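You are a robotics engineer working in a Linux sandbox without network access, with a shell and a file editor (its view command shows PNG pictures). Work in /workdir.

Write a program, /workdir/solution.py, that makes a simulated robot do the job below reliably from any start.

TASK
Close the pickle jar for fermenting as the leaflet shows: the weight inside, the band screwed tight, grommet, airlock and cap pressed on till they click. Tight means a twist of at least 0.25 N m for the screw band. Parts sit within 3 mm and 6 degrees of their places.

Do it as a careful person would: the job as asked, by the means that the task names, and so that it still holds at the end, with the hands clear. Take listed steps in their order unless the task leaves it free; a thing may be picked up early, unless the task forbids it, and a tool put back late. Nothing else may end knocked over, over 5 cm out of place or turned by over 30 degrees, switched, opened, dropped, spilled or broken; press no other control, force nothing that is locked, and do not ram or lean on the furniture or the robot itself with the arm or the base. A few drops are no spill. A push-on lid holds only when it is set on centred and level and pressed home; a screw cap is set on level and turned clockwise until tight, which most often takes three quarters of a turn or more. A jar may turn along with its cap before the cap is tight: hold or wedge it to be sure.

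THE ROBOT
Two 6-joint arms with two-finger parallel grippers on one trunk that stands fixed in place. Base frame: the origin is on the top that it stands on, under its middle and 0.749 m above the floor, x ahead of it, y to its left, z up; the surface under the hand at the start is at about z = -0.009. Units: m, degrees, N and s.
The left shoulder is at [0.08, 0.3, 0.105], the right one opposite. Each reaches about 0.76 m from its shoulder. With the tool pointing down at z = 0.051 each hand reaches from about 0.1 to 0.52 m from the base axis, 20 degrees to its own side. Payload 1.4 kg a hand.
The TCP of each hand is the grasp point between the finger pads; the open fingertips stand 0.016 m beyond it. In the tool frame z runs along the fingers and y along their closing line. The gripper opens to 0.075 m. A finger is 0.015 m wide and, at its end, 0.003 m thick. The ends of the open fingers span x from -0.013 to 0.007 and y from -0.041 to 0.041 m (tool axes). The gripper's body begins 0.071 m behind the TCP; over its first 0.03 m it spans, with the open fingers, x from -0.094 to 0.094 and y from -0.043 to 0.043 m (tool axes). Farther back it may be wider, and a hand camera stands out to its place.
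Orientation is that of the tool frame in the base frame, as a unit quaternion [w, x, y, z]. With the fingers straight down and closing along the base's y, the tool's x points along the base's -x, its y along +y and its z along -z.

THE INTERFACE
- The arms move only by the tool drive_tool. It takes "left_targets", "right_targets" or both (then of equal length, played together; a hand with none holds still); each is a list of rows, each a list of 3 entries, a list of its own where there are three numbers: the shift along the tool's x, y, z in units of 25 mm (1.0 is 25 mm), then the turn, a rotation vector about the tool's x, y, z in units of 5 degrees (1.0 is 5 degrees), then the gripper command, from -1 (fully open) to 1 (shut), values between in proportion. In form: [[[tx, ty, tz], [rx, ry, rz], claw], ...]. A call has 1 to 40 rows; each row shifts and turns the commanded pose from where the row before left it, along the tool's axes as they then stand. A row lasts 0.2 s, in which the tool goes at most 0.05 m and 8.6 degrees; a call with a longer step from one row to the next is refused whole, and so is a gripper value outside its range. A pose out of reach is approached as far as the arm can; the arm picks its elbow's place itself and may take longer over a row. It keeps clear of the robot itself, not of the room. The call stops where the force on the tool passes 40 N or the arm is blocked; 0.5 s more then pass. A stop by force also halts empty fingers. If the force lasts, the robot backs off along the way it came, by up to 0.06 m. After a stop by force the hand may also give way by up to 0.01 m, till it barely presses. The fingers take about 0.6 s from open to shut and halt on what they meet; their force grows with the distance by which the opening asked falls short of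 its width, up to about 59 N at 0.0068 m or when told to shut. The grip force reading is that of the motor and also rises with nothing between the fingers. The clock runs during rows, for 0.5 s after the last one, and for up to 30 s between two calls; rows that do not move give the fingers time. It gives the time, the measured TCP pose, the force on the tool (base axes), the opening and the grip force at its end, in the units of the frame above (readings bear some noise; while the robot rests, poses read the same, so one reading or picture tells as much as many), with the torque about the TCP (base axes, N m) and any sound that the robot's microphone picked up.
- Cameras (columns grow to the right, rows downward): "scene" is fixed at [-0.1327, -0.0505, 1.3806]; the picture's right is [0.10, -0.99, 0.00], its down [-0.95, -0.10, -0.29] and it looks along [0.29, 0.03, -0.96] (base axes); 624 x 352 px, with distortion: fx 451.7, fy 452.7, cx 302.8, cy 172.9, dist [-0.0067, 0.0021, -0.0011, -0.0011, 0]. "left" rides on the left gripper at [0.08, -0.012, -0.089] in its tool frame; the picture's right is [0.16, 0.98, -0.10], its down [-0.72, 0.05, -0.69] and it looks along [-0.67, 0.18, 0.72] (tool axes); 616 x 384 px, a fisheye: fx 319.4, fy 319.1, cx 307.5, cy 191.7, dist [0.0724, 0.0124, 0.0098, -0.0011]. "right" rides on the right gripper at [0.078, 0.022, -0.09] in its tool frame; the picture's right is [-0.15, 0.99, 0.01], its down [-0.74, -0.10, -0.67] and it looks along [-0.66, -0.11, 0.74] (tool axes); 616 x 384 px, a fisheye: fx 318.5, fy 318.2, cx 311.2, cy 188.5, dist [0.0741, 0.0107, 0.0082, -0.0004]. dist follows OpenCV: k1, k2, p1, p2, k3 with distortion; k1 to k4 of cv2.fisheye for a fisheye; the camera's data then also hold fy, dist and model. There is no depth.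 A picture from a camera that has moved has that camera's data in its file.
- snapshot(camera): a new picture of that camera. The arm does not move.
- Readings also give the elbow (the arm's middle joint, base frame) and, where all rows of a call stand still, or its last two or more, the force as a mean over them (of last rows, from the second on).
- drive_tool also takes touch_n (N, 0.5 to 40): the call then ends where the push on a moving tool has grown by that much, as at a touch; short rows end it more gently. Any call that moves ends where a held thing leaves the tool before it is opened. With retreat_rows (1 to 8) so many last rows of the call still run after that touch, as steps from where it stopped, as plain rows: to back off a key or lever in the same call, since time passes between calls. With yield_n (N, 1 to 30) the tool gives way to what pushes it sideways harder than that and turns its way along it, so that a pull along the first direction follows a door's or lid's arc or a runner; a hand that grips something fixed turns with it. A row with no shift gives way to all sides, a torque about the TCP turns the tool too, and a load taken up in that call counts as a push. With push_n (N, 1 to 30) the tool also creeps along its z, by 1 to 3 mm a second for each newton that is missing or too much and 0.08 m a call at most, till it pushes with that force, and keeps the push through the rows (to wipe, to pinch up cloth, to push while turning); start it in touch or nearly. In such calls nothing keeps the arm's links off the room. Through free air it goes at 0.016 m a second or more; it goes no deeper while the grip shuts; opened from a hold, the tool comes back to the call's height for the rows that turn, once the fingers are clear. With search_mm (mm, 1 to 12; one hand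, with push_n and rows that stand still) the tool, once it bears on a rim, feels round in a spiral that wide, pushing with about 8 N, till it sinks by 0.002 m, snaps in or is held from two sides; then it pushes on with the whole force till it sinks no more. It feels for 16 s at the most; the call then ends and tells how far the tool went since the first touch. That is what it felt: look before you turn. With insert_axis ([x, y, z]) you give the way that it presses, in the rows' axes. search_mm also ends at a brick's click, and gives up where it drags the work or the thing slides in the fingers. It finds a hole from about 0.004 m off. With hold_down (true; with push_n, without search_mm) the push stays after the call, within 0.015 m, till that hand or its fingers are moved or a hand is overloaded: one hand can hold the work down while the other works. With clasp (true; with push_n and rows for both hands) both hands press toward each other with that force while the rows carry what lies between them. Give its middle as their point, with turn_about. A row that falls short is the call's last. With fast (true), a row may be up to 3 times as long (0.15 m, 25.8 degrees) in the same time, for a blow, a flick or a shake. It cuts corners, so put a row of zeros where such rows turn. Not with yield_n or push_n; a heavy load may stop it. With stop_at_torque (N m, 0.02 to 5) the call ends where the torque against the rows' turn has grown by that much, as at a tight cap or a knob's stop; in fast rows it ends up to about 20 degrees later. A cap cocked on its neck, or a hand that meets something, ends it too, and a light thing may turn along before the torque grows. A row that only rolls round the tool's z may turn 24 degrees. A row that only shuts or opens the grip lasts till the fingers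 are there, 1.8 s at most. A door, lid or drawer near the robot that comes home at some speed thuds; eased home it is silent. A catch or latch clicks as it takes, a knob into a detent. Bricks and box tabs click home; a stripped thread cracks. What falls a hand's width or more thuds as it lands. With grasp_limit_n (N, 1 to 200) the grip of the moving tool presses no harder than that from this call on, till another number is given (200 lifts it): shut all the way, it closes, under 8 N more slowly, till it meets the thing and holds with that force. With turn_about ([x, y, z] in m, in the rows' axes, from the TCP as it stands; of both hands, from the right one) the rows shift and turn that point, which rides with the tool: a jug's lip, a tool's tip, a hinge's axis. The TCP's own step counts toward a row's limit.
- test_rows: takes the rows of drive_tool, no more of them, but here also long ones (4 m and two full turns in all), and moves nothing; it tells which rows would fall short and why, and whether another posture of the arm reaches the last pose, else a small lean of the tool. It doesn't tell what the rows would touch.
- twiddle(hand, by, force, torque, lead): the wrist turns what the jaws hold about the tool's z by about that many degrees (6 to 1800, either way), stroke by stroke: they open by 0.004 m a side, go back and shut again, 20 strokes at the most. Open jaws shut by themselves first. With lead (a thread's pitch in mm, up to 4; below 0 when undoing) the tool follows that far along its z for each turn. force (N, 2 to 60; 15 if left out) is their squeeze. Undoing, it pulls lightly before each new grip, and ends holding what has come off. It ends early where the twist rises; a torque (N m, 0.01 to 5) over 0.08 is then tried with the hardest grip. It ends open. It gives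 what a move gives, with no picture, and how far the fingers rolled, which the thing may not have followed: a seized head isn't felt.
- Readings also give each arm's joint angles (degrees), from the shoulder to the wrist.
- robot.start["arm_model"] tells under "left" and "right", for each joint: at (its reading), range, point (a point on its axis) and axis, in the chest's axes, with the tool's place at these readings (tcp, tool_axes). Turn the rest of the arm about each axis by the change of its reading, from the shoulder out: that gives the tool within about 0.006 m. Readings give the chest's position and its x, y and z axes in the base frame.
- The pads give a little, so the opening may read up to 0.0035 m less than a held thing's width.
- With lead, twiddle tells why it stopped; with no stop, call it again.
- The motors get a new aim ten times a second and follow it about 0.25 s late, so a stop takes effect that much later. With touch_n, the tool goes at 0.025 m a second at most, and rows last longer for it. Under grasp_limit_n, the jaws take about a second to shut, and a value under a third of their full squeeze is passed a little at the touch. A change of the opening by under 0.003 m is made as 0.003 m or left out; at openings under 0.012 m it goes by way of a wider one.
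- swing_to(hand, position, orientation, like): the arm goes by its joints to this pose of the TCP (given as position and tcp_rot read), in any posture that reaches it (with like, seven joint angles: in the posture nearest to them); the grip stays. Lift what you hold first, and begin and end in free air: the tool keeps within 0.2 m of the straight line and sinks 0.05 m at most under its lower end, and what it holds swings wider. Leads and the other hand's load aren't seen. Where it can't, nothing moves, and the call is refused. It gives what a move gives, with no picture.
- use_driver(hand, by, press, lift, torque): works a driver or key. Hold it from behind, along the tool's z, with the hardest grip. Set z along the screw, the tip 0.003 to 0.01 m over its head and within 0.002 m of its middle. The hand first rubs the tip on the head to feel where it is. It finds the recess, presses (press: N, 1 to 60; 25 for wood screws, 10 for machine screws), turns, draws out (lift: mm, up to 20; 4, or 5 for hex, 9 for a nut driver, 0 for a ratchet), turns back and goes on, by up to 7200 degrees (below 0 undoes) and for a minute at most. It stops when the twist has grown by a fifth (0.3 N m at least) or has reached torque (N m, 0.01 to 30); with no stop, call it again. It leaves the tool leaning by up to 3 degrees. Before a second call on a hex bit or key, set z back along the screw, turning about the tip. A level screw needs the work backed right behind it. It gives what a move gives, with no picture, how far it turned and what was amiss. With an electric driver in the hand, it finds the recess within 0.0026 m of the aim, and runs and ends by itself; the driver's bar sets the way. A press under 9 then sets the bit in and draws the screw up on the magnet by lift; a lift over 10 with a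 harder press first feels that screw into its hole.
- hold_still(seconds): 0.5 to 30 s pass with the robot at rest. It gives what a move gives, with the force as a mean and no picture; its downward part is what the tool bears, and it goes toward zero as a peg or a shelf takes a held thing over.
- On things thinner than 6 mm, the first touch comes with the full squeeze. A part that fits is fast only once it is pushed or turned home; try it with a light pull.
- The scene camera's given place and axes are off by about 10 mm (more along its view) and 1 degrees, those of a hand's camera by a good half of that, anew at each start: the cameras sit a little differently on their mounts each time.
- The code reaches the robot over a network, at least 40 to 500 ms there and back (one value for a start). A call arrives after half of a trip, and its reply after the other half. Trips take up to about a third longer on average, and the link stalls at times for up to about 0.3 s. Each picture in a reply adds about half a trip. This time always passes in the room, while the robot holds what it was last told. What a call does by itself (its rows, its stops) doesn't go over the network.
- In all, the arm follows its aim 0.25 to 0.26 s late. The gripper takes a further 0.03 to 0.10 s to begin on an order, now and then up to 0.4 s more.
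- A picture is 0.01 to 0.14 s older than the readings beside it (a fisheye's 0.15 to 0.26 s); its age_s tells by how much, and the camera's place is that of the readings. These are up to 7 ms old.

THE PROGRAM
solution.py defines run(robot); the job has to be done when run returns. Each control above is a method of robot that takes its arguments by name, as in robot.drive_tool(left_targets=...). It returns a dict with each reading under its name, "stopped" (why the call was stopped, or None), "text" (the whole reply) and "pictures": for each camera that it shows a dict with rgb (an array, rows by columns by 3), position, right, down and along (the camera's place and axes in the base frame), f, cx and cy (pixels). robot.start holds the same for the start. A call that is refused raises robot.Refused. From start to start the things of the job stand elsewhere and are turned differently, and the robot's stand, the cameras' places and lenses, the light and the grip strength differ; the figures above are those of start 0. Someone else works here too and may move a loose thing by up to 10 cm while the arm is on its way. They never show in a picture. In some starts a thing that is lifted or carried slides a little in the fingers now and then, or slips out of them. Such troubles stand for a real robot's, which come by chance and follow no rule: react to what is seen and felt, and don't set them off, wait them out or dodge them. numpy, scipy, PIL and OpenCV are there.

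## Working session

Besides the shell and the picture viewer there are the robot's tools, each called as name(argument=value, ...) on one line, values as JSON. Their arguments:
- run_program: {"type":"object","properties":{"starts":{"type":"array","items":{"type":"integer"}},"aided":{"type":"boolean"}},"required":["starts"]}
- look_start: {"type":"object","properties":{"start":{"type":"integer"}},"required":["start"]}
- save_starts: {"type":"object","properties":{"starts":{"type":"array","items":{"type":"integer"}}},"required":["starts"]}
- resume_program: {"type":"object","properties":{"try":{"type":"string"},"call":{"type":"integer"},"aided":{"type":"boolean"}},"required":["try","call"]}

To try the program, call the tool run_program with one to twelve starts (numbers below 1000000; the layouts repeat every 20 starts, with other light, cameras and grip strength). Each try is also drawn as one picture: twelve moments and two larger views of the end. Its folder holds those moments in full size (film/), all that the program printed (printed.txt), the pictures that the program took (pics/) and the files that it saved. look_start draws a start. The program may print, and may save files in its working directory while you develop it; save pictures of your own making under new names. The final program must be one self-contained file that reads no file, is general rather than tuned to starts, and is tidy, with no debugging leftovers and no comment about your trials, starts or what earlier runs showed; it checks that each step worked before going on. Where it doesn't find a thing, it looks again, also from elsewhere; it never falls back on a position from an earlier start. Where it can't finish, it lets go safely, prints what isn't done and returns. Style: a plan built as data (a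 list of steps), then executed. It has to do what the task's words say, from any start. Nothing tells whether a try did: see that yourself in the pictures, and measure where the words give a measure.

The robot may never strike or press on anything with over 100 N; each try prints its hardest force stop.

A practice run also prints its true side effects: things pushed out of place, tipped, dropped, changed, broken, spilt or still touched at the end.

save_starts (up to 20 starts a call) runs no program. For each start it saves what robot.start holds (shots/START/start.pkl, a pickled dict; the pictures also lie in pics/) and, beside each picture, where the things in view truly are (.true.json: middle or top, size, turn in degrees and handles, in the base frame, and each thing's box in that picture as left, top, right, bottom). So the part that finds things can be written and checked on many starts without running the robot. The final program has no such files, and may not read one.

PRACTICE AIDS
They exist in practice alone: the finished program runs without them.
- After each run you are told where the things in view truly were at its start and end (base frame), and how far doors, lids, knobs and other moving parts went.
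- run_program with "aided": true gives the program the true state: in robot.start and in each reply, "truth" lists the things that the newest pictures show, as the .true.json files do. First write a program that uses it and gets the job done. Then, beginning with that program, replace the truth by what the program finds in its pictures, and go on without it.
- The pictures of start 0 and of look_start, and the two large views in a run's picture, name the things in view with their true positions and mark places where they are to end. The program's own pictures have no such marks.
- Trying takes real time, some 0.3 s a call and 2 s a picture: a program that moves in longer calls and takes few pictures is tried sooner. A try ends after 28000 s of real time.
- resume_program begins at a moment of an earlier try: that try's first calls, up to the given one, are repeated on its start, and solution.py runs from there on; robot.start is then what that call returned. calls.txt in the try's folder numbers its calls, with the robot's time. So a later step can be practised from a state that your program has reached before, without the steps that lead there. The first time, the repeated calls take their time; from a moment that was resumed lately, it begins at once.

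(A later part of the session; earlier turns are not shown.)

```bash
cd /workdir && cat src/s4_world.py
```

```text
# ---------------------------------------------------------------- the things of the job

# In the tool's axes: the middle of the fingers' ends, and their lowest corner when the hand is pitched.
PINCH, FINGERTIP = np.array([(0, 0, 11), (6, 0, 17)]) * MM
PINCH_HEIGHT = 7.5 * MM


@dataclass(frozen=True)
class Grip:
    """How a part is held. tip is the fingertips' height over its foot, offset their distance from its axis."""
    tip: float
    width: float
    opening: float
    force: float
    offset: float = 0.0

    @property
    def height(self):
        return self.tip + PINCH_HEIGHT

    @property
    def play(self):
        """How far the part is likely to tilt across and about the fingers' closing line, and about its axis."""
        return np.array([3 if self.offset else 0.4, 0.7, 0.1]) * DEG


@dataclass(eq=False)
class Part:
    """A part: colour is its range of redness, blueness and lightness; it can lie at the inclinations rests."""
    name: str
    shape: Turned
    colour: list
    rests: tuple
    grip: Grip
    seat: float = 0.0
    proof: float = 0.3

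    def likeness(self, views, pose):
        """The share of the part that shows its colour in the views, if it is at a pose."""
        core = [view.project(pose.to_world(self.shape.core)) for view in views]
        shown = np.array([sample(view.clear, pixels) for view, pixels in zip(views, core)])
        alike = np.array([view.likeness(pixels, self.colour) for view, pixels in zip(views, core)])
        return (shown * alike).sum() / (shown.sum() + 1)


JAR = Part('jar', Turned.from_millimetres(
    [(0, 0), (39, 0), (39, 82), (22, 100), (0, 100)], [(22.5, 100), (42.2, 82), (42, 1.5)],
    [(27.2, 108, 27.2, 124), (42, 8, 42.3, 82), (39, 82, 22.5, 100), (42.2, 82, 26, 106), (39.1, 8, 39.1, 82)]),
    [(-0.15, 0.12), (-0.9, -0.24), (-0.9, 0.4)], (0,), Grip(0.106, 0.054, 0.075, 200), proof=0.13)
WEIGHT = Part('glass weight', Turned.from_millimetres(
    [(0, 0), (21.3, 0), (21.3, 10), (7, 10), (7, 23), (0, 23)], [(21.3, 10), (21.1, 0.4), (6.9, 23.2), (7, 10.5)],
    [(21.4, 0, 21.4, 10), (7, 10, 7, 23)]),
    [(-0.32, -0.09), (-0.2, 0.06), (-0.6, 0.4)], (0, 138), Grip(0.013, 0.014, 0.034, 30), seat=0.098, proof=0.14)
RING = Part('sealing ring', Turned.from_millimetres(
    [(20.1, 0), (23, 0), (23, 5), (27.1, 5), (27.1, 8), (20.1, 8)],
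    [(27.1, 8), (20.1, 8), (27.1, 5), (20.1, 0), (23, 0)], [(27.1, 5, 27.1, 8)]),
    [(0.25, 1.5), (-1.1, 0.5), (-0.7, 0.7)], (0,), Grip(0.0035, 0.007, 0.024, 20, 0.0236), seat=0.119)
LID = Part('vented lid', Turned.from_millimetres(
    [(6.9, 6), (16.5, 6), (16.5, 0), (19.2, 0), (19.2, 6), (27.1, 6), (27.1, 9), (6.9, 9)],
    [(27.1, 9), (6.9, 9), (27.1, 6), (6.9, 6), (19.2, 0)], [(27.1, 6, 27.1, 9)]),
    [(-0.18, 0.08), (-0.08, 0.28), (-0.15, 1.2)], (0,), Grip(0.005, 0.054, 0.074, 25), seat=0.121)
BAND = Part('screw band', Turned.from_millimetres(
    [(28, 0), (30.7, 0), (30.4, 20), (22.1, 20), (22.1, 17.5), (28, 17.5)],
    [(30.3, 20), (22.1, 20), (22.1, 17.5), (30.7, 0), (28, 0)], [(30.8, 0, 30.8, 20)]),
    [(0.03, 0.55), (-2.8, -0.3), (-0.9, 0.7)], (0, 90, 180), Grip(0.007, 0.061, 0.075, 200), seat=0.112)
GROMMET = Part('grommet', Turned.from_millimetres(
    [(4.5, 0), (6.1, 0), (6.1, 6), (10.6, 6), (10.6, 14), (4.5, 14)],
    [(10.6, 14), (10.6, 6.3), (6.1, 0), (4.5, 14), (4.5, 0)], [(10.6, 6, 10.6, 14), (6.1, 0, 6.1, 6)]),
    [(-0.2, 0.2), (-0.25, 0.3), (-3.0, -0.6)], (0, 52, 90, 180), Grip(0.0085, 0.022, 0.042, 12), seat=0.124, proof=0.22)
AIRLOCK = Part('airlock', Turned.from_millimetres(
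    [(0, 13.5), (15, 13.5), (15, 58), (0, 58)], [(16, 59), (13, 58.6), (16, 13.3), (4.2, 0)],
    [(16, 13, 16, 59), (4.2, 0, 4.2, 13)]),
    [(-0.11, 0.05), (-0.06, 0.2), (-0.55, 0.3)], (0, 90, 180), Grip(0.028, 0.032, 0.054, 40), seat=0.125, proof=0.14)
FLOAT = Part('airlock float', Turned.from_millimetres(
    [(0, 28), (8.5, 28), (8.5, 0), (10.4, 0), (10.4, 30), (0, 30)], [(10.4, 30), (10.3, 0), (8.5, 0)],
    [(10.3, 0, 10.4, 30)]),
    [(-1.8, -0.14), (0.22, 1.4), (-0.9, 0.6)], (0, 90, 180), Grip(0.022, 0.021, 0.042, 15), seat=0.149, proof=0.2)
CAP = Part('airlock cap', Turned.from_millimetres(
    [(0, 8), (16.5, 8), (16.5, 0), (19.3, 0), (19.3, 12), (0, 12)], [(19.3, 12), (19.1, 0), (16.5, 0)],
    [(19.2, 0, 19.3, 12)]),
    [(0.3, 3.0), (-1.8, 1.6), (-0.9, 0.7)], (0, 90, 180), Grip(0.004, 0.039, 0.060, 30), seat=0.175)
PARTS = [JAR, BAND, LID, RING, CAP, FLOAT, WEIGHT, GROMMET, AIRLOCK]

SOCKET, SOCKET_SIZE = np.array([0.12, 0.05, 0.0]), np.array([0.016, 0.016, 0.017])
LEAFLET_FACE = np.array([(-0.21, 0, 0.004), (0.21, 0, 0.004), (0.21, 0.149, 0.267), (-0.21, 0.149, 0.267)])
LEAFLET_BOX, LEAFLET_NORMAL = np.array([0.21, 0.097, 0.267]), np.array([0, -0.866, 0.5])
# The robot's fixed pieces as boxes (middle, half size): the arms' foot plates, the mast's foot and its pole.
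FIXTURES = np.array([[(0.06, 0.3, 0), (0.045, 0.115, 0.025)], [(0.06, -0.3, 0), (0.045, 0.115, 0.025)],
                     [(0, 0, 0), (0.056, 0.033, 0.045)], [(0, 0, 0), (0.033, 0.056, 0.045)],
                     [(0, 0, 0), (0.042, 0.038, 0.1)], [(-0.013, 0, 0.12), (0.026, 0.018, 0.02)],
                     [(-0.031, 0, 0.17), (0.03, 0.018, 0.03)], [(-0.097, 0, 0.35), (0.074, 0.018, 0.15)]])


def stack(parts):
    """One body made of parts in their places on the jar."""
    return Turned([section + [0, part.seat] for part in parts for section in part.shape.sections],
                  np.vstack([part.shape.rims + [0, part.seat] for part in parts]),
                  np.vstack([part.shape.walls + [0, part.seat] for part in parts]))


def spot_leaflet(views, board):
    """The pose of the leaflet, which stands on the table behind the board."""
    face = Wire(list(zip(LEAFLET_FACE, np.roll(LEAFLET_FACE, 1, 0))), 0.02)
    places = board.to_world(grid(spread(0.45, 0.008), np.arange(0.12, 0.35, 0.008), [0])) * FLAT
    views = [copy(view) for view in views]
    for view in views:
        width = 0.006 / view.pixel_size(view.eye * FLAT)
        view.soft_grain = blurred(view.grain, width) - blurred(view.grain, 3 * width)
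    found = [pose for axes in about(UP, spread(14, 2) * DEG) @ board.axes
             for pose in best_shifts(views, face, Pose((board.place - BOARD_SIZE) * UP, axes), places, 2)]
    return best_of(fit(views, face, pose, [0.02, 0.02, MM], [1e-3, 1e-3, 3 * DEG], (8, 5, 3, 2))
                   for pose in sorted(found, key=lambda pose: -pose.support)[:8])


class World:
    """What is known of the table: board, leaflet, where the parts are and which of them are on the jar."""

    def __init__(self, views):
        self.board = calibrate(views, spot_board(views))
        for view in views:
            anchor(view, self.board)
        balance_colours(views, self.board)
        self.table = self.board.place[2] - BOARD_SIZE[2]
        self.leaflet = spot_leaflet(views, self.board)
        self.poses, self.fitted = {}, []

    def note(self, part, pose, strictness=1.0):
        """Keeps a pose of a part if the pictures bear it out, and tells whether they do."""
        if pose.support > strictness * part.proof:
            self.poses[part] = pose
        return self.poses.get(part) is pose

    def beyond_board(self, points):
        return box_distance(self.board.to_own(points)[..., :2], BOARD_SIZE[:2] / 2)

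    def ground(self, points):
        return self.table + BOARD_SIZE[2] * (self.beyond_board(points) < 0)

    def shape(self, part):
        """The shape of a part; the jar's includes what has been fitted to it."""
        return stack([JAR] + self.fitted) if part is JAR else part.shape

    def seat_shape(self, *added):
        """What shows best where the next part has to go: the parts that close the jar, or else the jar."""
        parts = self.fitted + list(added)
        if len(parts) > 1:
            return stack(parts[1:])
        return Turned(stack([JAR] + parts).sections, JAR.shape.rims, JAR.shape.walls)

    def seat_proof(self):
        return 0.25 if RING in self.fitted else JAR.proof

    def on_jar(self, point):
        if JAR not in self.poses:
            return False
        offset = point - self.poses[JAR].place
        return norm(offset * FLAT) < 0.035 and offset[2] > 0.08

    def room(self, points, radii, ignore=(), low=False):
        """The least gap between sets of spheres and the things on the table. If low, they may skim the ground."""
        on_board, on_leaflet = self.board.to_own(points), self.leaflet.to_own(points)
        over_board, over_table = on_board[..., 2] - radii, points[..., 2] - self.table - radii
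        if low:
            over_board, over_table = 3 * (over_board + 2 * MM), 3 * (over_table + 2 * MM)
        ground = np.minimum(over_table, np.maximum(over_board, self.beyond_board(points) - radii - 2 * MM))
        leaflet = np.maximum(box_distance(on_leaflet - LEAFLET_BOX * LEFT, LEAFLET_BOX), on_leaflet @ LEAFLET_NORMAL)
        neighbours = np.maximum(WORK_AREA[1, 1] - abs(points[..., 1]), points[..., 2] - LEAFLET_BOX[2])
        wall = 2 * LEAFLET_BOX[1] - on_leaflet[..., 1]
        gaps = [leaflet - 8 * MM, neighbours, wall - 0.015, box_distance(on_board - SOCKET, SOCKET_SIZE)]
        gaps += [box_distance(points - middle, half) for middle, half in FIXTURES]
        gaps += [self.shape(part).distance(pose.to_own(points)) for part, pose in self.poses.items()
                 if part not in ignore]
        return np.minimum(np.min(gaps, 0) - radii, ground).min(-1)

    def resting(self, shape, spot, axis):
        """The pose of a shape that is lowered on to the ground with its middle over a spot."""
        pose = Pose(spot - shape.middle * axis, frame(axis))
        hull = pose.to_world(shape.hull)
        hull = np.vstack([hull, (hull + np.roll(hull, 4, 0)) / 2, (hull + np.roll(hull, 6, 0)) / 2])
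        return Pose(pose.place + (self.ground(hull) - hull[:, 2]).max() * UP, pose.axes)

    def ways_to_rest(self, part, spot):
        """Poses in which a part could lie with its middle near a spot, the upright one first."""
        if part is AIRLOCK and norm(self.board.to_own(spot)[:2] - SOCKET[:2]) < 0.015:
            return [upright(self.board.to_world(SOCKET) + 4 * MM * UP)]
        if part is not JAR and self.on_jar(spot):
            return [Pose(spot - part.shape.middle * axis, frame(axis)) for axis in inclined((0, 8, 17, 30), 30)]
        axes = inclined(part.rests, 15)
        if abs(self.beyond_board(spot)) < part.shape.radius + 5 * MM:
            out = unit(self.beyond_board(spot + MM * np.eye(3)) - self.beyond_board(spot))
            tipped = about(np.cross(UP, out), np.arange(8, 60, 8) * DEG)
            axes = np.vstack([axes] + [tipped @ axis for axis in axes if abs(axis[2]) > 0.99])
        return [self.resting(part.shape, spot, axis) for axis in axes]

    def likely_spots(self, views, part):
        """Places where the views show a patch of a part's colour and size, or its top rim."""
        chart, shape = Chart(2 * MM), part.shape
        offsets = chart.offsets(shape.radius + 0.014)
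        reach, (rim_radius, rim_height) = norm(offsets), shape.rims[0]
        inside = (reach < shape.radius) & (reach > shape.sections[0][:, 0].min() - 3 * MM)
        outside = (reach > shape.radius + 4 * MM) & (reach < shape.radius + 0.014)
        rim = abs(reach - rim_radius) < 2 * MM
        points = chart.points + along(blurred(self.ground(chart.points), 3) + rim_height, UP)
        colour = grain = weight = 0
        for view in views:
            pixels = view.project(points)
            shown = sample(view.clear, pixels) * np.minimum(1, MM / view.pixel_size(points))
            colour += shown * view.likeness(pixels, part.colour)
            grain += along(shown, grain_of(sample(view.image, pixels)))
            weight += shown
        colour, grain = colour / (weight + 0.3), along(1 / (weight + 0.3), grain)
        patch = filtered(colour, inside / inside.sum())
        circle = sum(filtered(grain[..., i], rim * wave(2 * bearing(offsets))) for i, wave in enumerate((np.cos, np.sin)))
        spots = [self.board.to_world(SOCKET) * FLAT] if part is AIRLOCK else []
        for scores in (circle * patch, patch - filtered(colour, outside / outside.sum()), circle):
            spots += [spot for spot, _ in chart.peaks(scores, 2, 2 * shape.radius)
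                      if all(norm(spot - other) > 6 * MM for other in spots)]
        return spots

    def match(self, views, part, guesses, reach, benefit=0.0):
        """The best fit of a part near any of the guesses, of which the first is the likeliest.

        Its support counts both edges and colour; benefit is the share of it that a wrong colour leaves.
        """
        shape, middle = self.shape(part), guesses[0].at(part.shape.middle)
        views = [view for view in views if view.sees(guesses[0].to_world(shape.core)).mean() > 0.4]
        views = sorted(views, key=lambda view: view.pixel_size(middle))[:5]
        if not views:
            return Pose(guesses[0].place, guesses[0].axes)
        steps = spread(reach, max(reach / 9, 2 * views[0].pixel_size(middle)))
        shifts = grid(steps, steps, [-3 * MM, 0, 3 * MM])
        first, *others = (best_shifts(views, shape, guess, shifts, 1)[0] for guess in guesses)
        found = [fit(views, shape, start, [2 * MM, 2 * MM, MM], 3 * DEG, (3, 2, 2), shape.middle)
                 for start in [first] + sorted(others, key=lambda pose: -pose.support)[:4]]
        for pose in found:
            pose.support *= min(1, benefit + 1.5 * part.likeness(views, pose))
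            pose.support *= 1 if pose is found[0] else 0.8 + 0.12 * pose.axis[2]
        return best_of(found)

    def search(self, views, part):
        """The best match of a part anywhere on the table that other things do not hide."""
        others = [pose.to_world(self.shape(other).hull) for other, pose in self.poses.items() if other is not part]
        views = [view.without(*others) for view in views]
        fixed = [self.leaflet.to_world(LEAFLET_FACE)] + [middle + half * CUBE for middle, half in FIXTURES]
        open_views = [view.without(*fixed, *view.arms) for view in views]
        return best_of(self.match(views, part, self.ways_to_rest(part, spot), 0.012)
                       for spot in self.likely_spots(open_views, part))
```

```bash
cd /workdir && cat src/s6_cell.py src/s7_hands.py
```

```text
# ---------------------------------------------------------------- planning and looking

# Joint angles of the left arm in degrees; the right arm mirrors them.
PARKED, ASIDE = (45, 114, -78, -1, 0, 0), (95, 80, -30, -3, 0, 0)
SURVEY = [(28, 106, -85, 0, -42, -83), (-15, 106, -85, 0, -42, -83), (-15, 110, -87, -7, 0, 0),
          (-52, 112, -88, -2, 0, 0), (-62, 106, -85, 0, 42, 83)]
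YAWS = np.arange(-180, 180, 7.5) * DEG


class Workcell:
    """Both arms and the scene camera, with the moves and looks that every skill is made of."""

    def __init__(self, robot):
        self.link, self.scene_camera, self.world = Link(robot), FixedCamera(), None
        self.arms = [Arm(self.link, 'left'), Arm(self.link, 'right')]
        self.berth = 0.025  # what the robot wants kept free between its arms

    def other(self, arm):
        return self.arms[arm is self.arms[0]]

    def look(self, arm=None):
        """A view from an arm's camera, or from the scene camera."""
        view = arm.look() if arm else View(self.link.picture('scene'), self.scene_camera)
        view.arms = [body for each in self.arms
                     for body in each.model.bodies(each.joints, each.width)[:2 if each is arm else None]]
        return view

    def room(self, arm, joints, opening=None, ignore=(), low=False, alone=False):
        """The least gap that an arm leaves at each of several postures; if alone, once the other arm is aside."""
        middles, radii = arm.spheres(joints, max(arm.width, arm.opening) if opening is None else opening)
        other = self.other(arm)
        others, other_radii = other.spheres(other.posture(ASIDE) if alone else other.joints, other.width)
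        between = [((cdist(points, others) - other_radii).min(1) - radii).min() - self.berth for points in middles]
        return np.min([self.world.room(middles, radii, ignore, low), arm.own_room(joints, middles, radii), between], 0)

    def way_out(self, arm, joints):
        """Postures that lead up from a given one, each as far from everything as a short step can get."""
        postures, steps = [joints], 0.015 * inclined((0, 25, 50), 45)
        while len(postures) < 12 and self.room(arm, postures[-1][None]) < 0.03:
            tool = arm.model.pose(postures[-1])
            options = np.array([arm.model.joints(arm.within_reach(tool.shifted(step))) for step in steps])
            postures.append(options[np.argmax(self.room(arm, options) - (arm.model.linkage.slack(options) < 0))])
        return postures

    def routes(self, arm, goal):
        """Yields paths of joint angles to a goal, the low and plain ones first."""
        for exits in (lambda joints: [joints], lambda joints: self.way_out(arm, joints)):
            leaving, arriving = exits(arm.joints), exits(goal)[::-1]
            ends = leaving[-1], arriving[0]
            lowest = min(arm.model.pose(joints).place[2] for joints in ends)
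            for height, reach in [(-1, 1), *product(np.arange(lowest + 0.02, 0.39, 0.025), (1, 0.26, 0.2))]:
                raised = [arm.raised(joints, height, 1) for joints in ends]
                drawn_in = [arm.raised(joints, height, reach) for joints in ends]
                yield arm.path([*leaving, raised[0], *drawn_in, raised[1], *arriving])

    def route(self, arm, goal):
        """The first path to a goal that keeps well clear of everything, or else the clearest one, or None."""
        ends = np.array([arm.joints, goal])
        if not self.world:
            return arm.path(ends)
        end_rooms, end_places = self.room(arm, ends) - MM, arm.model.pose(ends).place * FLAT
        best, best_lack = None, np.inf
        for path in self.routes(arm, goal):
            room, gone = self.room(arm, path), cdist(arm.model.pose(path).place * FLAT, end_places)
            lack = (np.minimum(0.015, (end_rooms + 0.3 * gone).min(1)) - room).max()
            if lack < 0:
                return path
            if lack < best_lack and room.min() > min(3 * MM, end_rooms.min() - 2 * MM):
                best, best_lack = path, lack
        return best

    def travel(self, arm, goal):
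        """Moves an arm to a posture, after the other one if that is in the way."""
        if self.world and self.room(arm, goal[None]) < min(0.012, self.room(arm, goal[None], alone=True)):
            self.make_way(arm, goal)
        path = self.route(arm, goal)
        if path is None:
            self.make_way(arm, goal)
            path = self.route(arm, goal)
        self.pursue(arm, path)

    def make_way(self, arm, goal):
        """Parks the other arm, or leans it right aside if an arm has to work near its shoulder."""
        other, ends = self.other(arm), arm.model.pose(np.array([arm.joints, goal])).place
        self.park(other, ASIDE if norm((ends - other.model.linkage.base) * FLAT).min() < 0.3 else PARKED)

    def park(self, arm, posture=PARKED):
        if min(abs(arm.posture(each) - arm.joints).max() for each in (posture, ASIDE)) > 5 * DEG:
            self.pursue(arm, self.route(arm, arm.posture(posture)))

    def pursue(self, arm, path):
        if path is None:
            raise Setback('there is no free way for the arm')
        if arm.follow(path):
            self.berth = min(self.berth + 0.015, 0.05)
            raise Setback('the arm was stopped on its way')

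    def best_posture(self, arm, tools, costs, rate):
        """The index and the cost of the best of an array of tool poses; rate gives more costs for those in reach."""
        joints = arm.model.joints(tools)
        slack = arm.model.linkage.slack(joints)
        costs = costs + abs(joints[:, 4]) + 0.7 * abs(joints[:, 5]) + 3 * np.maximum(0, 8 * DEG - slack)
        usable = np.flatnonzero((slack > 2 * DEG) & np.isfinite(costs))
        if not len(usable):
            return 0, np.inf
        costs = costs[usable] + rate(tools[usable], joints[usable])
        return usable[costs.argmin()], costs.min()

    def watch(self, arm, point, beside=None):
        """Aims an empty hand's camera at a point between its open fingers, across the view of the other hand."""
        yaws, pitches, distances = grid(YAWS[::2], np.arange(-5, 40, 8) * DEG, np.arange(0.19, 0.36, 0.03)).T
        axes, eye = hand_axes(yaws, pitches), arm.model.mount.place
        rays = apply(axes, unit(0.03 * UP - eye))
        tools = Pose(point - along(distances, rays) - apply(axes, eye), axes)
        other = self.other(arm)
        costs = 20 * distances
        if beside:
            costs += 4 * dot(rays, unit(point - other.model.camera_on(other.tool).place)) ** 2
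        others, radii = other.spheres(other.joints, other.width)

        def rate(poses, joints):
            lines = point + along(np.arange(0.04, 0.18, 0.02)[:, None], unit(poses.place + apply(poses.axes, eye) - point))
            hidden = (cdist(lines.reshape(-1, 3), others) - radii).reshape(len(lines), len(joints), -1).min((0, 2))
            hidden = np.minimum(hidden, self.world.room(np.swapaxes(lines[1:], 0, 1), 0))
            cramped = self.room(arm, joints, FULL_OPENING) < 0.014
            return np.where(cramped, np.inf, 150 * np.maximum(0, 0.02 - hidden) + 0.2 * abs(joints - arm.joints).sum(1))

        index, cost = self.best_posture(arm, tools, costs, rate)
        if np.isfinite(cost):
            arm.opening = FULL_OPENING
            self.travel(arm, arm.model.joints(tools[index]))
        return np.isfinite(cost)

    def survey(self, _):
        """Looks over the table from many places, calibrates the arms and finds the parts."""
        for arm in self.arms:
            arm.opening = 0.0
            arm.follow(arm.path([arm.joints, arm.raised(arm.joints, 0.2, 1), arm.raised(arm.joints, 0.27, 0.22),
                                 arm.posture(PARKED)]))
        views = [self.look()]
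        for arm in self.arms:
            for posture in SURVEY:
                self.travel(arm, arm.posture(posture))
                views.append(self.look(arm))
            self.park(arm)
        self.world = World(views)
        for part in PARTS:
            self.world.note(part, self.world.search(views, part))

    def find(self, part):
        """Looks for a part, first from where the cameras are and then from elsewhere."""
        self.world.poses.pop(part, None)
        views = [self.look(arm) for arm in (None, *self.arms)]
        if self.world.note(part, self.world.search(views, part), 1.5):
            return
        for arm in self.arms:
            if not arm.load:
                arm.opening = 0.0
                for posture in SURVEY:
                    with suppress(Setback):
                        self.travel(arm, arm.posture(posture))
                        views.append(self.look(arm))
                self.park(arm)
                if self.world.note(part, self.world.search(views, part), 1.5):
                    return
        if not self.world.note(part, self.world.search(views, part)):
            raise Setback(f'the {part.name} is nowhere to be seen')


# ---------------------------------------------------------------- taking and setting down

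class Handler(Workcell):
    """Picks parts up however they lie, and sets them down."""

    def __init__(self, robot):
        super().__init__(robot)
        self.failed_grips = []

    def pitch_costs(self, arm, part, foot):
        """Pitches of the hand from a part's axis, and their costs, if its foot has to be held at a given place."""
        if foot is None:
            pitches = np.arange(-130, 170, 5) * DEG
            return pitches, 5 * abs(pitches - 10 * DEG)
        pitches = np.arange(10, 68 if part is AIRLOCK else 40, 2) * DEG
        axes = hand_axes(arm.bearing_to(foot), pitches)
        pitches = pitches[arm.slack(Pose(foot + part.grip.height * UP - apply(axes, PINCH), axes)) > 6 * DEG]
        return pitches, 8 * pitches

    def choose_grip(self, arm, part, foot, near=0.0):
        """The cost of the best grip on a part, and its tool pose. near is the cost of moving the joints."""
        pose, grip = self.world.poses[part], part.grip
        pitches, costs = self.pitch_costs(arm, part, foot)
        if not len(pitches):
            return np.inf, None
        axes = frame(pose.axis) @ hand_axes(*grid(YAWS, pitches).T)
        pinch = pose.at(grip.height)
        pinch[2] = max(pinch[2], pose.to_world(part.shape.hull)[:, 2].min() + 2 * MM + PINCH_HEIGHT)
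        tools = Pose(pinch - apply(axes, PINCH + arm.sign * grip.offset * LEFT), axes)
        costs = np.where(tools.axis[:, 2] < -0.6, np.tile(costs, len(YAWS)), np.inf)
        for failed in self.failed_grips:
            costs += 3 * (norm(tools.place - failed.place) < 0.03) * (abs(axes[..., 1] @ failed.axes[:, 1]) > 0.92)
        ignore = [part, JAR] if self.world.on_jar(pinch) else [part]

        def rate(poses, joints):
            backed = arm.model.joints(poses.shifted(-0.025 * poses.axis))
            room = np.minimum(*(self.room(arm, each, grip.opening, ignore, low=True, alone=True)
                                for each in (joints, backed)))
            strain = 300 * np.maximum(0, 0.012 - room) + near * abs(joints - arm.joints).sum(1)
            return np.where(room < 1.5 * MM, np.inf, strain)

        index, cost = self.best_posture(arm, tools, costs, rate)
        return cost + 4 * abs(norm((pose.place - arm.model.linkage.base) * FLAT) - 0.3), tools[index]

    def examine(self, arm, part):
        """Looks at a part from close by and notes how it lies. Tells whether it stands level on the ground."""
        world, view = self.world, self.look(arm)
        known = world.poses.pop(part)
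        guesses = world.ways_to_rest(part, known.at(part.shape.middle)) + [known]
        pose = world.match([view], part, guesses, 0.014, 0.7)
        if not world.note(part, pose):
            raise Setback(f'the {part.name} is not where it was')
        middle = pose.at(part.shape.middle)
        level = world.ways_to_rest(part, middle * FLAT)[0]
        if angle_between(pose.axis, UP) > 5 * DEG or abs(level.place - pose.place)[2] > 6 * MM:
            return False
        world.poses[part] = Pose(middle - part.shape.middle * UP, np.eye(3), doubt=depth_doubt(view, part.shape, middle))
        self.weigh_height(part, level.place[2], 1.5 * MM)
        return True

    def weigh_height(self, part, height, doubt):
        """Corrects where a picture showed a part to be by what else is known of the height of its foot."""
        pose = self.world.poses[part]
        pose.place = blend([(pose.place, pose.doubt), (pose.place * FLAT + height * UP, scatter(UP, doubt, 0.1))])

    def grasp(self, part, foot=None):
        """Grips a part so that its foot can be held at a given place. Returns the arm, or None if neither can."""
        world, grip = self.world, part.grip
        offers = {arm: self.choose_grip(arm, part, foot) for arm in self.arms}
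        arm = min(offers, key=lambda each: offers[each][0])
        cost, tool = offers[arm]
        for _ in range(3):
            if cost > (100 if foot is None else 16):
                return None
            self.make_way(arm, arm.model.joints(tool))
            arm.opening = grip.opening
            self.failed_grips.append(tool)
            self.travel(arm, arm.model.joints(arm.within_reach(tool.shifted(-0.045 * tool.axis))))
            self.failed_grips.pop()
            level = self.examine(arm, part)
            planned, (cost, tool) = tool, self.choose_grip(arm, part, foot, near=2)
            if np.isfinite(cost) and norm(turn_vector(tool.seen_from(planned).axes)) < 20 * DEG:
                break
        else:
            raise Setback(f'the pictures do not agree on how the {part.name} lies')
        self.failed_grips.append(tool)
        arm.settle(tool.shifted(-0.008 * tool.axis), 1.5 * MM)
        if level and grip.tip < 0.01:
            tool = self.feel_ground(arm, part, tool)
        arm.settle(tool, MM, pace=4 * MM)
        hold = world.poses[part].seen_from(arm.tool)
        hold = Pose(hold.place, frame(hold.axis))
        arm.set_fingers(0.0, grip.force)
        if not 0.5 * grip.width < arm.width < grip.width + 0.01:
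            raise Setback(f'the fingers did not close on the {part.name}')
        del world.poses[part]
        self.failed_grips.pop()
        arm.load, arm.hold = part, hold.shifted((arm.sign * grip.offset - hold.at(grip.tip)[1]) * LEFT)
        return arm

    def take(self, part, foot=None):
        """The same, and lifts the part."""
        arm = self.grasp(part, foot)
        if arm:
            tool = arm.tool
            self.failed_grips.append(tool)
            arm.move(tool.shifted(0.014 * UP), pace=5 * MM)
            arm.move(tool.shifted(0.03 * UP))
            self.failed_grips.pop()
            self.check_hold(arm, self.look(arm), lengthwise=0.5 * MM, across=3 * MM)
        return arm

    def feel_ground(self, arm, part, tool):
        """Touches the ground beside a part with the open fingers, and corrects the part's place and the grip by that."""
        pose = self.world.poses[part]
        error, before = arm.lower(tool.shifted(-part.grip.tip * UP), 4, 5 * MM), pose.place
        if error > 5 * MM:
            raise Setback(f'the fingers did not come down beside the {part.name}')
        if error > -5 * MM:
            self.weigh_height(part, before[2] + error, 0.2 * MM)
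        return tool.shifted(pose.place - before)

    def check_hold(self, arm, view, lengthwise=1.5 * MM, across=0.6 * MM):
        """Sees how the part sits between the fingers, given how sure its place along and across its axis is."""
        part, tool, held = arm.load, arm.tool, arm.held
        if arm.width < 0.8 * part.grip.width:
            return
        swings = turn(grid(spread(12, 12) if part.grip.offset else [0], spread(16, 4), [0]) * DEG)
        guesses = [held] + [tool.carrying(arm.hold.turned(each, PINCH)) for each in swings]
        tip = part.grip.tip
        seen = sight(view, part.shape, guesses, 7 * MM, part.grip.play, tip)
        if seen.support > part.proof:
            slide, doubt, prior = seen.at(tip) - held.at(tip), seen.doubt[:3, :3], scatter(held.axis, lengthwise, across)
            if slide @ np.linalg.solve(doubt + prior, slide) > 5:
                prior += scatter(tool.axes[:, 1], 0.0, 4 * MM)
            arm.hold = seen.shifted(blend([(np.zeros(3), doubt), (-slide, prior)])).seen_from(tool)

    def let_go(self, arm, target, pushing=False):
        """Opens the fingers, unless pushing only after easing off, and lifts the hand. Notes where the part was left."""
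        part, rest = arm.load, target.shifted(arm.height_over(target) * UP) if pushing else arm.ease_off(target)
        self.world.poses[part], arm.load = arm.held, None
        arm.set_fingers(part.grip.width + 0.009)
        arm.move(rest.shifted(0.016 * UP), pace=6 * MM)
        arm.move(rest.shifted(0.016 * UP - 0.03 * rest.axis))

    def holding_at(self, arm, pose):
        """The tool pose, facing away from the arm's base, that holds its load at a pose."""
        tool = Pose(pose.place, frame(pose.axis)).carrying(upright(np.zeros(3)).seen_from(arm.hold))
        yaw = arm.bearing_to(pose.place) + np.pi / 2 - bearing(tool.axes[:, 1])
        return tool.turned(about(pose.axis, yaw), pose.place)

    def spot_costs(self, part, spots, arms):
        """How bad places are for standing a part: crowded, on the board's edge, near the mast or out of best reach."""
        world = self.world
        spots = spots * FLAT + along(world.ground(spots), UP)
        room = world.room(spots[..., None, :] + along([0.04, 0.11], UP), np.array([0, 0.04]), [part], low=True)
        reach = np.max([abs(norm(spots - arm.model.linkage.base) - 0.37) for arm in arms], 0)
        return (reach + 0.8 * np.maximum(0, part.shape.radius + 0.065 - room) + (room < part.shape.radius + 0.022)
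                + (abs(world.beyond_board(spots)) < part.shape.radius + 8 * MM) + np.maximum(0, 0.25 - spots[..., 0]))

    def free_spots(self, part, arms, count):
        chart = Chart(0.01, np.array([[0.21, -0.3], [0.45, 0.31]]))
        return [spot + self.world.ground(spot) * UP
                for spot, _ in chart.peaks(-self.spot_costs(part, chart.points, arms), count, 0.035)]

    def set_down(self, arm, spot=None):
        """Stands the held part on a free spot, as nearly upright as the hand can hold it; the airlock is laid down."""
        part, offers = arm.load, []
        spot = self.free_spots(part, [arm], 1)[0] if spot is None else spot
        level = self.holding_at(arm, upright(spot))
        for tipping in about(heading(arm.bearing_to(spot) + np.pi / 2), np.arange(-90, 180, 3) * DEG):
            rest = self.world.resting(part.shape, spot, tipping @ UP)
            target = level.turned(tipping, spot).shifted(rest.place - spot)
            joints = arm.model.joints(target)[None]
            if arm.slack(target) > 3 * DEG and self.room(arm, joints, arm.width, low=True, alone=True) > 2 * MM:
                offers.append((abs(angle_between(rest.axis, UP) - (part is AIRLOCK) * np.pi / 2), target))
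        if not offers:
            raise Setback(f'there is no way to set the {part.name} down')
        target = min(offers, key=lambda offer: offer[0])[1]
        self.travel(arm, arm.model.joints(arm.within_reach(target.shifted(0.025 * UP))))
        arm.settle(target.shifted(8 * MM * UP), 2 * MM)
        arm.lower(target, 10 if part is JAR else 3, 6 * MM)
        self.let_go(arm, target)

    def rearrange(self, part):
        """Moves a part that cannot be gripped well as it lies, or else a neighbour that is in the way."""
        poses = self.world.poses
        gaps = {each: norm((pose.place - poses[part].place) * FLAT) - each.shape.height for each, pose in poses.items()
                if each not in (part, AIRLOCK, JAR)}
        for each in [part] + sorted(gaps, key=gaps.get)[:2]:
            arm = self.take(each)
            if arm:
                return self.set_down(arm)
        del poses[part]
        raise Setback(f'there is no way to grip the {part.name}')

    def fetch(self, part, foot):
        """Gets a part into a hand, in a grip in which its foot can be brought to a place. Returns the arm."""
        for arm in self.arms:
            if arm.load is part and arm.slack(self.holding_at(arm, upright(foot))) > 2 * DEG:
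                return arm
            if arm.load:
                self.set_down(arm)
        if part not in self.world.poses:
            self.find(part)
        for _ in range(3):
            arm = self.take(part, foot)
            if arm:
                return arm
            self.rearrange(part)
        raise Setback(f'there is no good grip on the {part.name}')
```

```bash
cd /workdir && cat src/s8_job.py
```

```text
# ---------------------------------------------------------------- the skills of the job

THREAD_LEAD = 3.8 * MM / (2 * np.pi)
TIGHT = 0.33  # newton metres: the twist that is asked for, and a margin for the wrist's friction
PRESS, FIRM_GRIP = 30, 50  # newtons


class Job(Handler):
    """The steps of closing the jar. Each one ends by checking its result, and raises a Setback if that is wrong."""

    def station_cost(self, spot):
        """How awkward the rest of the job is if the jar stands at a spot."""
        poses = self.world.poses
        jar, poses[JAR] = poses[JAR], upright(spot)
        grips = [min(12, *(self.choose_grip(arm, step.part, spot + step.clearance * UP)[0] for arm in self.arms))
                 for step in PLAN if step.part in poses and step.part is not JAR]
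        poses[JAR] = jar
        return sum(grips) + 40 * self.spot_costs(JAR, spot, self.arms)

    def station_jar(self, _=None, leeway=1.6):
        """Sees to it that the jar stands level and clear of other things, where both arms can work on it."""
        if JAR not in self.world.poses:
            self.find(JAR)
        jar = self.world.poses[JAR]
        spots = self.free_spots(JAR, self.arms, 6)
        here, *there = (self.station_cost(spot) for spot in [jar.place] + spots)
        if here > min(there) + leeway or angle_between(jar.axis, UP) > 5 * DEG:
            spot = spots[np.argmin(there)]
            arm = self.fetch(JAR, spot + 0.03 * UP)
            self.set_down(arm, spot)
            if not self.examine(arm, JAR):
                raise Setback('the jar does not stand level')
        self.place_jar(self.world.poses[JAR].at(JAR.shape.middle))

    def place_jar(self, point):
        """Notes that the jar stands on the ground under a point."""
        self.world.poses[JAR] = upright(point * FLAT + self.world.ground(point) * UP)

    def sight_seat(self, arm, reach):
        """Where a hand's own camera shows the jar's top to be, as measured from the held part, and how sure that is."""
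        shape, view = self.world.seat_shape(), self.look(arm)
        self.check_hold(arm, view)
        view = view.without(arm.held.to_world(arm.load.shape.hull))
        seat = sight(view, shape, [self.world.poses[JAR]], reach, 0.3 * DEG, shape.height)
        if seat.support < self.world.seat_proof():
            del self.world.poses[JAR]
            raise Setback('the jar is not where it was')
        return [(seat.at(shape.height), seat.doubt[:3, :3] + depth_doubt(view, arm.load.shape, arm.held.place))]

    def sight_gap(self, arm):
        """The same from the other hand's camera, which sees how far the part is from the first one."""
        part, shape, jar = arm.load, self.world.seat_shape(), self.world.poses[JAR]
        view, hand, held = self.look(self.other(arm)), hand_bodies(arm.tool, arm.width), arm.held
        seat = sight(view.without(*hand, held.to_world(part.shape.hull)), shape, [jar], 8 * MM, 0.3 * DEG, shape.height)
        view.eye = view.eye + jar.at(shape.height) - seat.at(shape.height)
        slides = along(spread(7, 1.5) * MM, unit(held.place - arm.model.camera_on(arm.tool).place))
        guesses = [held] + [held.shifted(slide) for slide in slides]
        seen = sight(view.without(*hand), part.shape, guesses, 3 * MM, 2 * part.grip.play, 0.0)
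        if seat.support < self.world.seat_proof() or seen.support < 0.8 * part.proof:
            return []
        return [(jar.at(shape.height) + held.place - seen.place, (seat.doubt + seen.doubt)[:3, :3])]

    def over_seat(self, arm, height):
        return self.holding_at(arm, upright(self.world.poses[JAR].at(arm.load.seat + height)))

    def present(self, step):
        """Fetches a step's part and holds it level and centred just over its seat. Returns the arm."""
        part, world = step.part, self.world
        if JAR not in world.poses:
            self.station_jar(leeway=8)
        arm = self.fetch(part, world.poses[JAR].at(step.clearance))
        self.travel(arm, arm.model.joints(arm.within_reach(self.over_seat(arm, step.entry + 0.025))))
        self.place_jar(blend(self.sight_seat(arm, 0.015)))
        top = world.poses[JAR].at(world.seat_shape().height)
        sightings = [(top, scatter(UP, 1.5 * MM, 3 * MM))]
        arm.move(self.over_seat(arm, step.entry + 0.014))
        watched = self.watch(self.other(arm), world.poses[JAR].at(part.seat + step.entry), beside=arm)
        for _ in range(3):
            arm.settle(self.over_seat(arm, step.entry + 8 * MM), MM)
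            sightings += self.sight_seat(arm, 7 * MM) + (self.sight_gap(arm) if watched else [])
            self.place_jar(blend(sightings))
            if norm((arm.held.place - world.poses[JAR].place) * FLAT) < 1.5 * MM:
                break
        arm.hold = arm.held.shifted((top - blend(sightings)) * UP).seen_from(arm.tool)
        return arm

    def views_of_top(self, part):
        """Yields a view of a part's seat from each hand, with the jar's pose as that view shows it."""
        jar, height = self.world.poses[JAR], part.seat + part.shape.height
        whole = self.world.seat_shape(*[part] * (part is not FLOAT))
        for arm in sorted(self.arms, key=lambda each: norm(each.tool.place - jar.at(height))):
            if self.watch(arm, jar.at(height)):
                view = self.look(arm)
                yield view, sight(view, whole, [jar], 0.014, 0.3 * DEG, height)

    def inspect(self, part):
        """Tells by both hands' cameras whether a part sits in its place on the jar, and notes where it is."""
        world, jar = self.world, self.world.poses[JAR]
        layer, below = stack([part]), world.seat_shape()
        layer, below = (Turned(layer.sections + below.sections, shape.rims, shape.walls) for shape in (layer, below))
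        middle, gaps, tilts = part.seat + part.shape.middle, [], []
        for view, whole in self.views_of_top(part):
            guesses = [whole.turned(swing(UP, axis), whole.at(middle)) for axis in inclined((0, 7, 14), 45)]
            seen = sight(view, layer, guesses, 5 * MM, 3 * DEG, middle)
            seat = fit([view], below, upright(seen.at(middle) - middle * UP), 2 * MM, 0.4 * DEG, pivot=middle)
            if seen.support > 0.7 * part.proof and part.likeness([view], seen.shifted(part.seat * seen.axis)) > 0.1:
                gaps.append((seen.at(middle) - seat.at(middle), (seen.doubt + seat.doubt)[:3, :3]))
                tilts.append((np.cross(UP, seen.axis), seen.doubt[3:, 3:]))
        if not gaps:
            return False
        seated = upright(jar.at(part.seat))
        world.poses[part] = seated.turned(turn(blend(tilts)), jar.at(middle)).shifted(blend(gaps))
        return norm(blend(gaps)) < 3 * MM and norm(blend(tilts)) < 5 * DEG

    def glimpse(self, part):
        """Tells whether a part shows through the mouth of what it was dropped into, without standing out of it."""
        shares = [[part.likeness([view], jar.shifted((part.seat + rise) * UP)) for rise in (0, 0.02)]
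                  for view, jar in self.views_of_top(part)]
        inside, above = np.max(shares + [[0, 0]], 0)
        return inside > 0.04 and above < 0.35

    def accept(self, part):
        self.world.poses.pop(part, None)
        self.world.fitted.append(part)

    def seek(self, arm, step, doubtful=False):
        """Lowers the held part into its seat; where it bears on the rim, tries the next likeliest place.

        If doubtful, only a rim that was felt counts, and not its expected height. Returns the pose that was aimed for.
        """
        centred, rim = self.over_seat(arm, step.release), step.entry - step.release
        offsets, snaps = grid(spread(6, 0.3), spread(3, 0.3), [0]) * MM, self.link.snaps
        odds = np.exp(-norm(offsets / [1.5 * MM, 0.7 * MM, 1]))
        offsets, heights, tried = offsets @ about(UP, -arm.bearing_to(centred.place)), [], []

        def tap(offset):
            target, clear = centred.shifted(offset), max([rim, *heights]) + 3 * MM
            if heights:
                arm.move(arm.tool.shifted((clear - arm.height_over(target)) * UP))
            arm.settle(target.shifted(clear * UP), 0.5 * MM)
            heights.append(arm.lower(target, 5, MM))
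            tried.append((arm.tool.place - centred.place) * FLAT)

        for _ in range(8 if doubtful else 14):
            tap(offsets[odds.argmax()])
            odds *= 1 - 0.95 * np.exp(-(norm(offsets - tried[-1]) / (1.1 * MM)) ** 4)
            sunk = max([-np.inf if doubtful else rim, *heights]) - 2.5 * MM
            if self.link.snaps == snaps and heights[-1] >= sunk > min(heights):
                tap(tried[np.argmin(heights)])
            if self.link.snaps > snaps or heights[-1] < sunk:
                return centred.shifted(tried[-1])
        if doubtful:
            return self.seek(arm, step)
        raise Setback(f'the {step.part.name} does not go in')

    def lay_in(self, step):
        part, world = step.part, self.world
        if not (part in world.poses and world.on_jar(world.poses[part].place) and self.inspect(part)):
            arm = self.present(step)
            self.let_go(arm, self.seek(arm, step))
            if not self.inspect(part):
                raise Setback(f'the {part.name} does not sit in its place')
        self.accept(part)

    def drop_in(self, step):
        part, world = step.part, self.world
        if not (part in world.poses and world.on_jar(world.poses[part].place) and self.glimpse(part)):
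            arm = self.present(step)
            self.let_go(arm, self.seek(arm, step))
            if not self.glimpse(part):
                raise Setback(f'the {part.name} has not dropped into its place')
        self.accept(part)

    def press_in(self, step):
        """Presses a part on till it clicks, and again while that has shaken one of the push fits loose."""
        if step.part not in self.world.fitted:
            self.snap_on(step)
        for _ in range(3):
            if self.link.snaps - self.link.pops < step.clicks:
                self.press_again(step.part)
        if self.link.snaps - self.link.pops < step.clicks:
            raise Setback('a push fit has come loose')

    def snap_on(self, step):
        part, arm = step.part, self.present(step)
        snaps = self.link.snaps
        for doubtful in (False, True):
            target = self.seek(arm, step, doubtful)
            if self.link.snaps > snaps or angle_between(target.axis, -UP) > 42 * DEG:
                break
            arm.set_fingers(0.0, FIRM_GRIP)
            if self.link.snaps == snaps:
                arm.lower(target, PRESS, 0.016)
            if self.link.snaps > snaps:
                break
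            arm.ease_off(target)
        self.let_go(arm, target, pushing=part is not GROMMET)
        if self.link.snaps == snaps and part is not AIRLOCK:
            self.push_home(arm, part, target)
        if self.link.snaps == snaps:
            raise Setback(f'the {part.name} did not click')
        self.accept(part)

    def push_home(self, arm, part, target):
        """Presses with the fingertips on the top of a part that was let go at a pose."""
        top = target.shifted(self.world.poses[part].at(part.shape.height) - target.to_world(FINGERTIP))
        arm.move(top.shifted(0.016 * UP))
        arm.set_fingers(0.45 * part.grip.width)
        arm.settle(top.shifted(8 * MM * UP), MM)
        arm.lower(top, PRESS, 0.018)
        arm.move(arm.ease_off(top).shifted(0.025 * UP))

    def press_again(self, part):
        """Grips the topmost part where it sits, and presses it down with all that is under it."""
        world = self.world
        world.fitted.remove(part)
        world.poses[part] = upright(world.poses[JAR].at(part.seat))
        try:
            arm = self.grasp(part, world.poses[part].place)
            if arm:
                target = arm.tool
                arm.set_fingers(0.0, FIRM_GRIP)
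                arm.lower(target, PRESS, 0.016)
                self.let_go(arm, target, pushing=part is not GROMMET)
        finally:
            self.accept(part)

    def screw_on(self, step):
        arm = self.present(step)
        grip = self.seek(arm, step)
        self.park(self.other(arm))
        self.twist(arm, grip, -20 * DEG, 6)
        tight, strokes = False, 0
        while not tight and strokes < 14:
            grip, sweep = self.regrip_band(arm, grip, -1)
            strokes += 1
            if self.twist(arm, grip, sweep + 10 * DEG, 22, stop_at_torque=TIGHT) or arm.moment[2] > 0.7 * TIGHT:
                self.twist(arm, arm.ease_off(self.as_turned(arm, grip)), -10 * DEG, 27)
                tight = arm.moment[2] > TIGHT
        self.let_go(arm, self.as_turned(arm, grip))
        self.place_jar(self.world.poses[BAND].place)
        if tight and self.inspect(BAND):
            return self.accept(BAND)
        self.park(self.other(arm))
        self.travel(arm, arm.model.joints(arm.within_reach(grip.shifted(0.03 * UP))))
        for _ in range(min(strokes, 7) + 1):
            grip, sweep = self.regrip_band(arm, grip, 1)
            self.twist(arm, grip, sweep, 27 if tight else 8)
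            tight = False
        self.let_go(arm, self.as_turned(arm, grip))
        raise Setback('the band did not screw down tight and level')

    def as_turned(self, arm, grip):
        """A grip on the band, turned about the band's axis as far as the hand has got."""
        angle = bearing(arm.tool.axes[:, 1]) - bearing(grip.axes[:, 1])
        return grip.turned(about(UP, angle), grip.to_world(PINCH))

    def regrip_band(self, arm, grip, sense):
        """Takes the band anew, for as long a turn as the arm can make in a sense. Returns that grip and turn."""
        if arm.load:
            arm.ease_off(self.as_turned(arm, grip))
            self.world.poses[BAND], arm.load = upright(arm.held.place), None
        arm.set_fingers(FULL_OPENING)
        view, felt = self.look(arm), self.world.poses[BAND]
        seen = sight(view, BAND.shape, [felt], 6 * MM, 2 * DEG, BAND.grip.height)
        if seen.support < BAND.proof:
            raise Setback('the band is not where it was')
        centre = blend([(seen.at(BAND.grip.height), seen.doubt[:3, :3]), (felt.at(BAND.grip.height), np.eye(3) * 2e-6)])
        yaws = sense * spread(60, 5) * DEG
        axes = hand_axes(arm.bearing_to(centre) + yaws, angle_between(grip.axis, -UP))
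        tools = Pose(centre - apply(axes, PINCH), axes)
        room = self.room(arm, arm.model.joints(tools), FULL_OPENING, [JAR, BAND])
        usable = (arm.slack(tools) > 4 * DEG) & (room > 5 * MM)
        stretch = max(np.split(np.arange(len(yaws)), np.flatnonzero(~usable)), key=len)[1:]
        if len(stretch) < 6:
            raise Setback('there is no room to turn the band')
        arm.settle(tools[stretch[0]], MM)
        arm.set_fingers(0.0, BAND.grip.force)
        del self.world.poses[BAND]
        arm.load, arm.hold = BAND, upright(centre - BAND.grip.height * UP).seen_from(tools[stretch[0]])
        return tools[stretch[0]], yaws[stretch[-1]] - yaws[stretch[0]]

    def twist(self, arm, grip, angle, push, **options):
        """Turns the held band, pressing the jar down so that it cannot turn along. Tells whether that was stopped."""
        depth, centre = 0.0, grip.to_world(PINCH)
        while arm.force[2] < push and depth < 0.03:
            depth += np.clip((push + 2 - arm.force[2]) / 3000, 1.5 * MM, 6 * MM)
            arm.move(grip.shifted(-depth * UP), push=min(push, 2000 * depth))
        aims = [arm.command(grip.turned(about(UP, each), centre).shifted((THREAD_LEAD * each - depth) * UP), push)
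                for each in stepped(0, angle, int(abs(angle) / (3 * DEG)) + 1)]
        return arm.drive(aims + aims[-1:] * 2, **options)

    def recover(self):
        """Draws both hands back from whatever they were doing, and notes where a lost part will have landed."""
        for arm in self.arms:
            part, arm.dropped = arm.dropped, None
            if part and self.world.on_jar(arm.held.place):
                self.world.poses[part] = upright(self.world.poses[JAR].at(part.seat + 4 * MM))
            with suppress(Setback):
                if not arm.load and arm.opening < arm.width - 2 * MM:
                    arm.set_fingers(arm.width + 0.012)
                if self.world and self.room(arm, arm.joints[None]) < 0.01:
                    arm.move(arm.tool.shifted(0.035 * UP))

    def withdraw(self):
        """Sets down whatever is still held, and takes both hands clear."""
        for arm in self.arms * 2:
            try:
                if arm.load:
                    self.set_down(arm)
                self.park(arm)
            except Setback:
                self.recover()


# ---------------------------------------------------------------- the plan

@dataclass(frozen=True)
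class Step:
    """entry and release are heights over the part's seat: where it clears what it goes into, and where it is let go.

    clicks is how many push fits have to be home at the end of the step.
    """
    words: str
    skill: object
    part: Part = None
    entry: float = 0.0
    release: float = 0.0
    clicks: int = 0

    @property
    def clearance(self):
        """How high over the jar's foot the hand must be able to hold the part's foot."""
        return self.part.seat + self.entry + 6 * MM


ATTEMPTS = 5
PLAN = [
    Step('look over the table', Job.survey),
    Step('stand the jar where both hands reach it', Job.station_jar, JAR),
    Step('lay the weight into the jar', Job.lay_in, WEIGHT, entry=0.026),
    Step('lay the sealing ring on the rim', Job.lay_in, RING, entry=0.005, release=0.001),
    Step('lay the lid on the ring', Job.lay_in, LID, entry=0.006, release=0.001),
    Step('screw the band tight', Job.screw_on, BAND, entry=0.018, release=0.007),
    Step('press the grommet into the lid', Job.press_in, GROMMET, entry=0.006, clicks=1),
    Step('press the airlock into the grommet', Job.press_in, AIRLOCK, entry=0.013, clicks=2),
    Step('put the float into the airlock', Job.drop_in, FLOAT, entry=0.035, release=0.023),
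    Step('press the cap on the airlock', Job.press_in, CAP, entry=0.009, clicks=3),
]


def carry_out(job, step):
    for _ in range(ATTEMPTS):
        try:
            step.skill(job, step)
            return True
        except Setback as setback:
            print(f'Setback: {setback}.')
            job.recover()
    return False


def run(robot):
    job, steps = Job(robot), list(PLAN)
    while steps and carry_out(job, steps[0]):
        steps.pop(0)
    job.withdraw()
    print('Not done: ' + '; '.join(step.words for step in steps) if steps else 'The jar is closed.')
```

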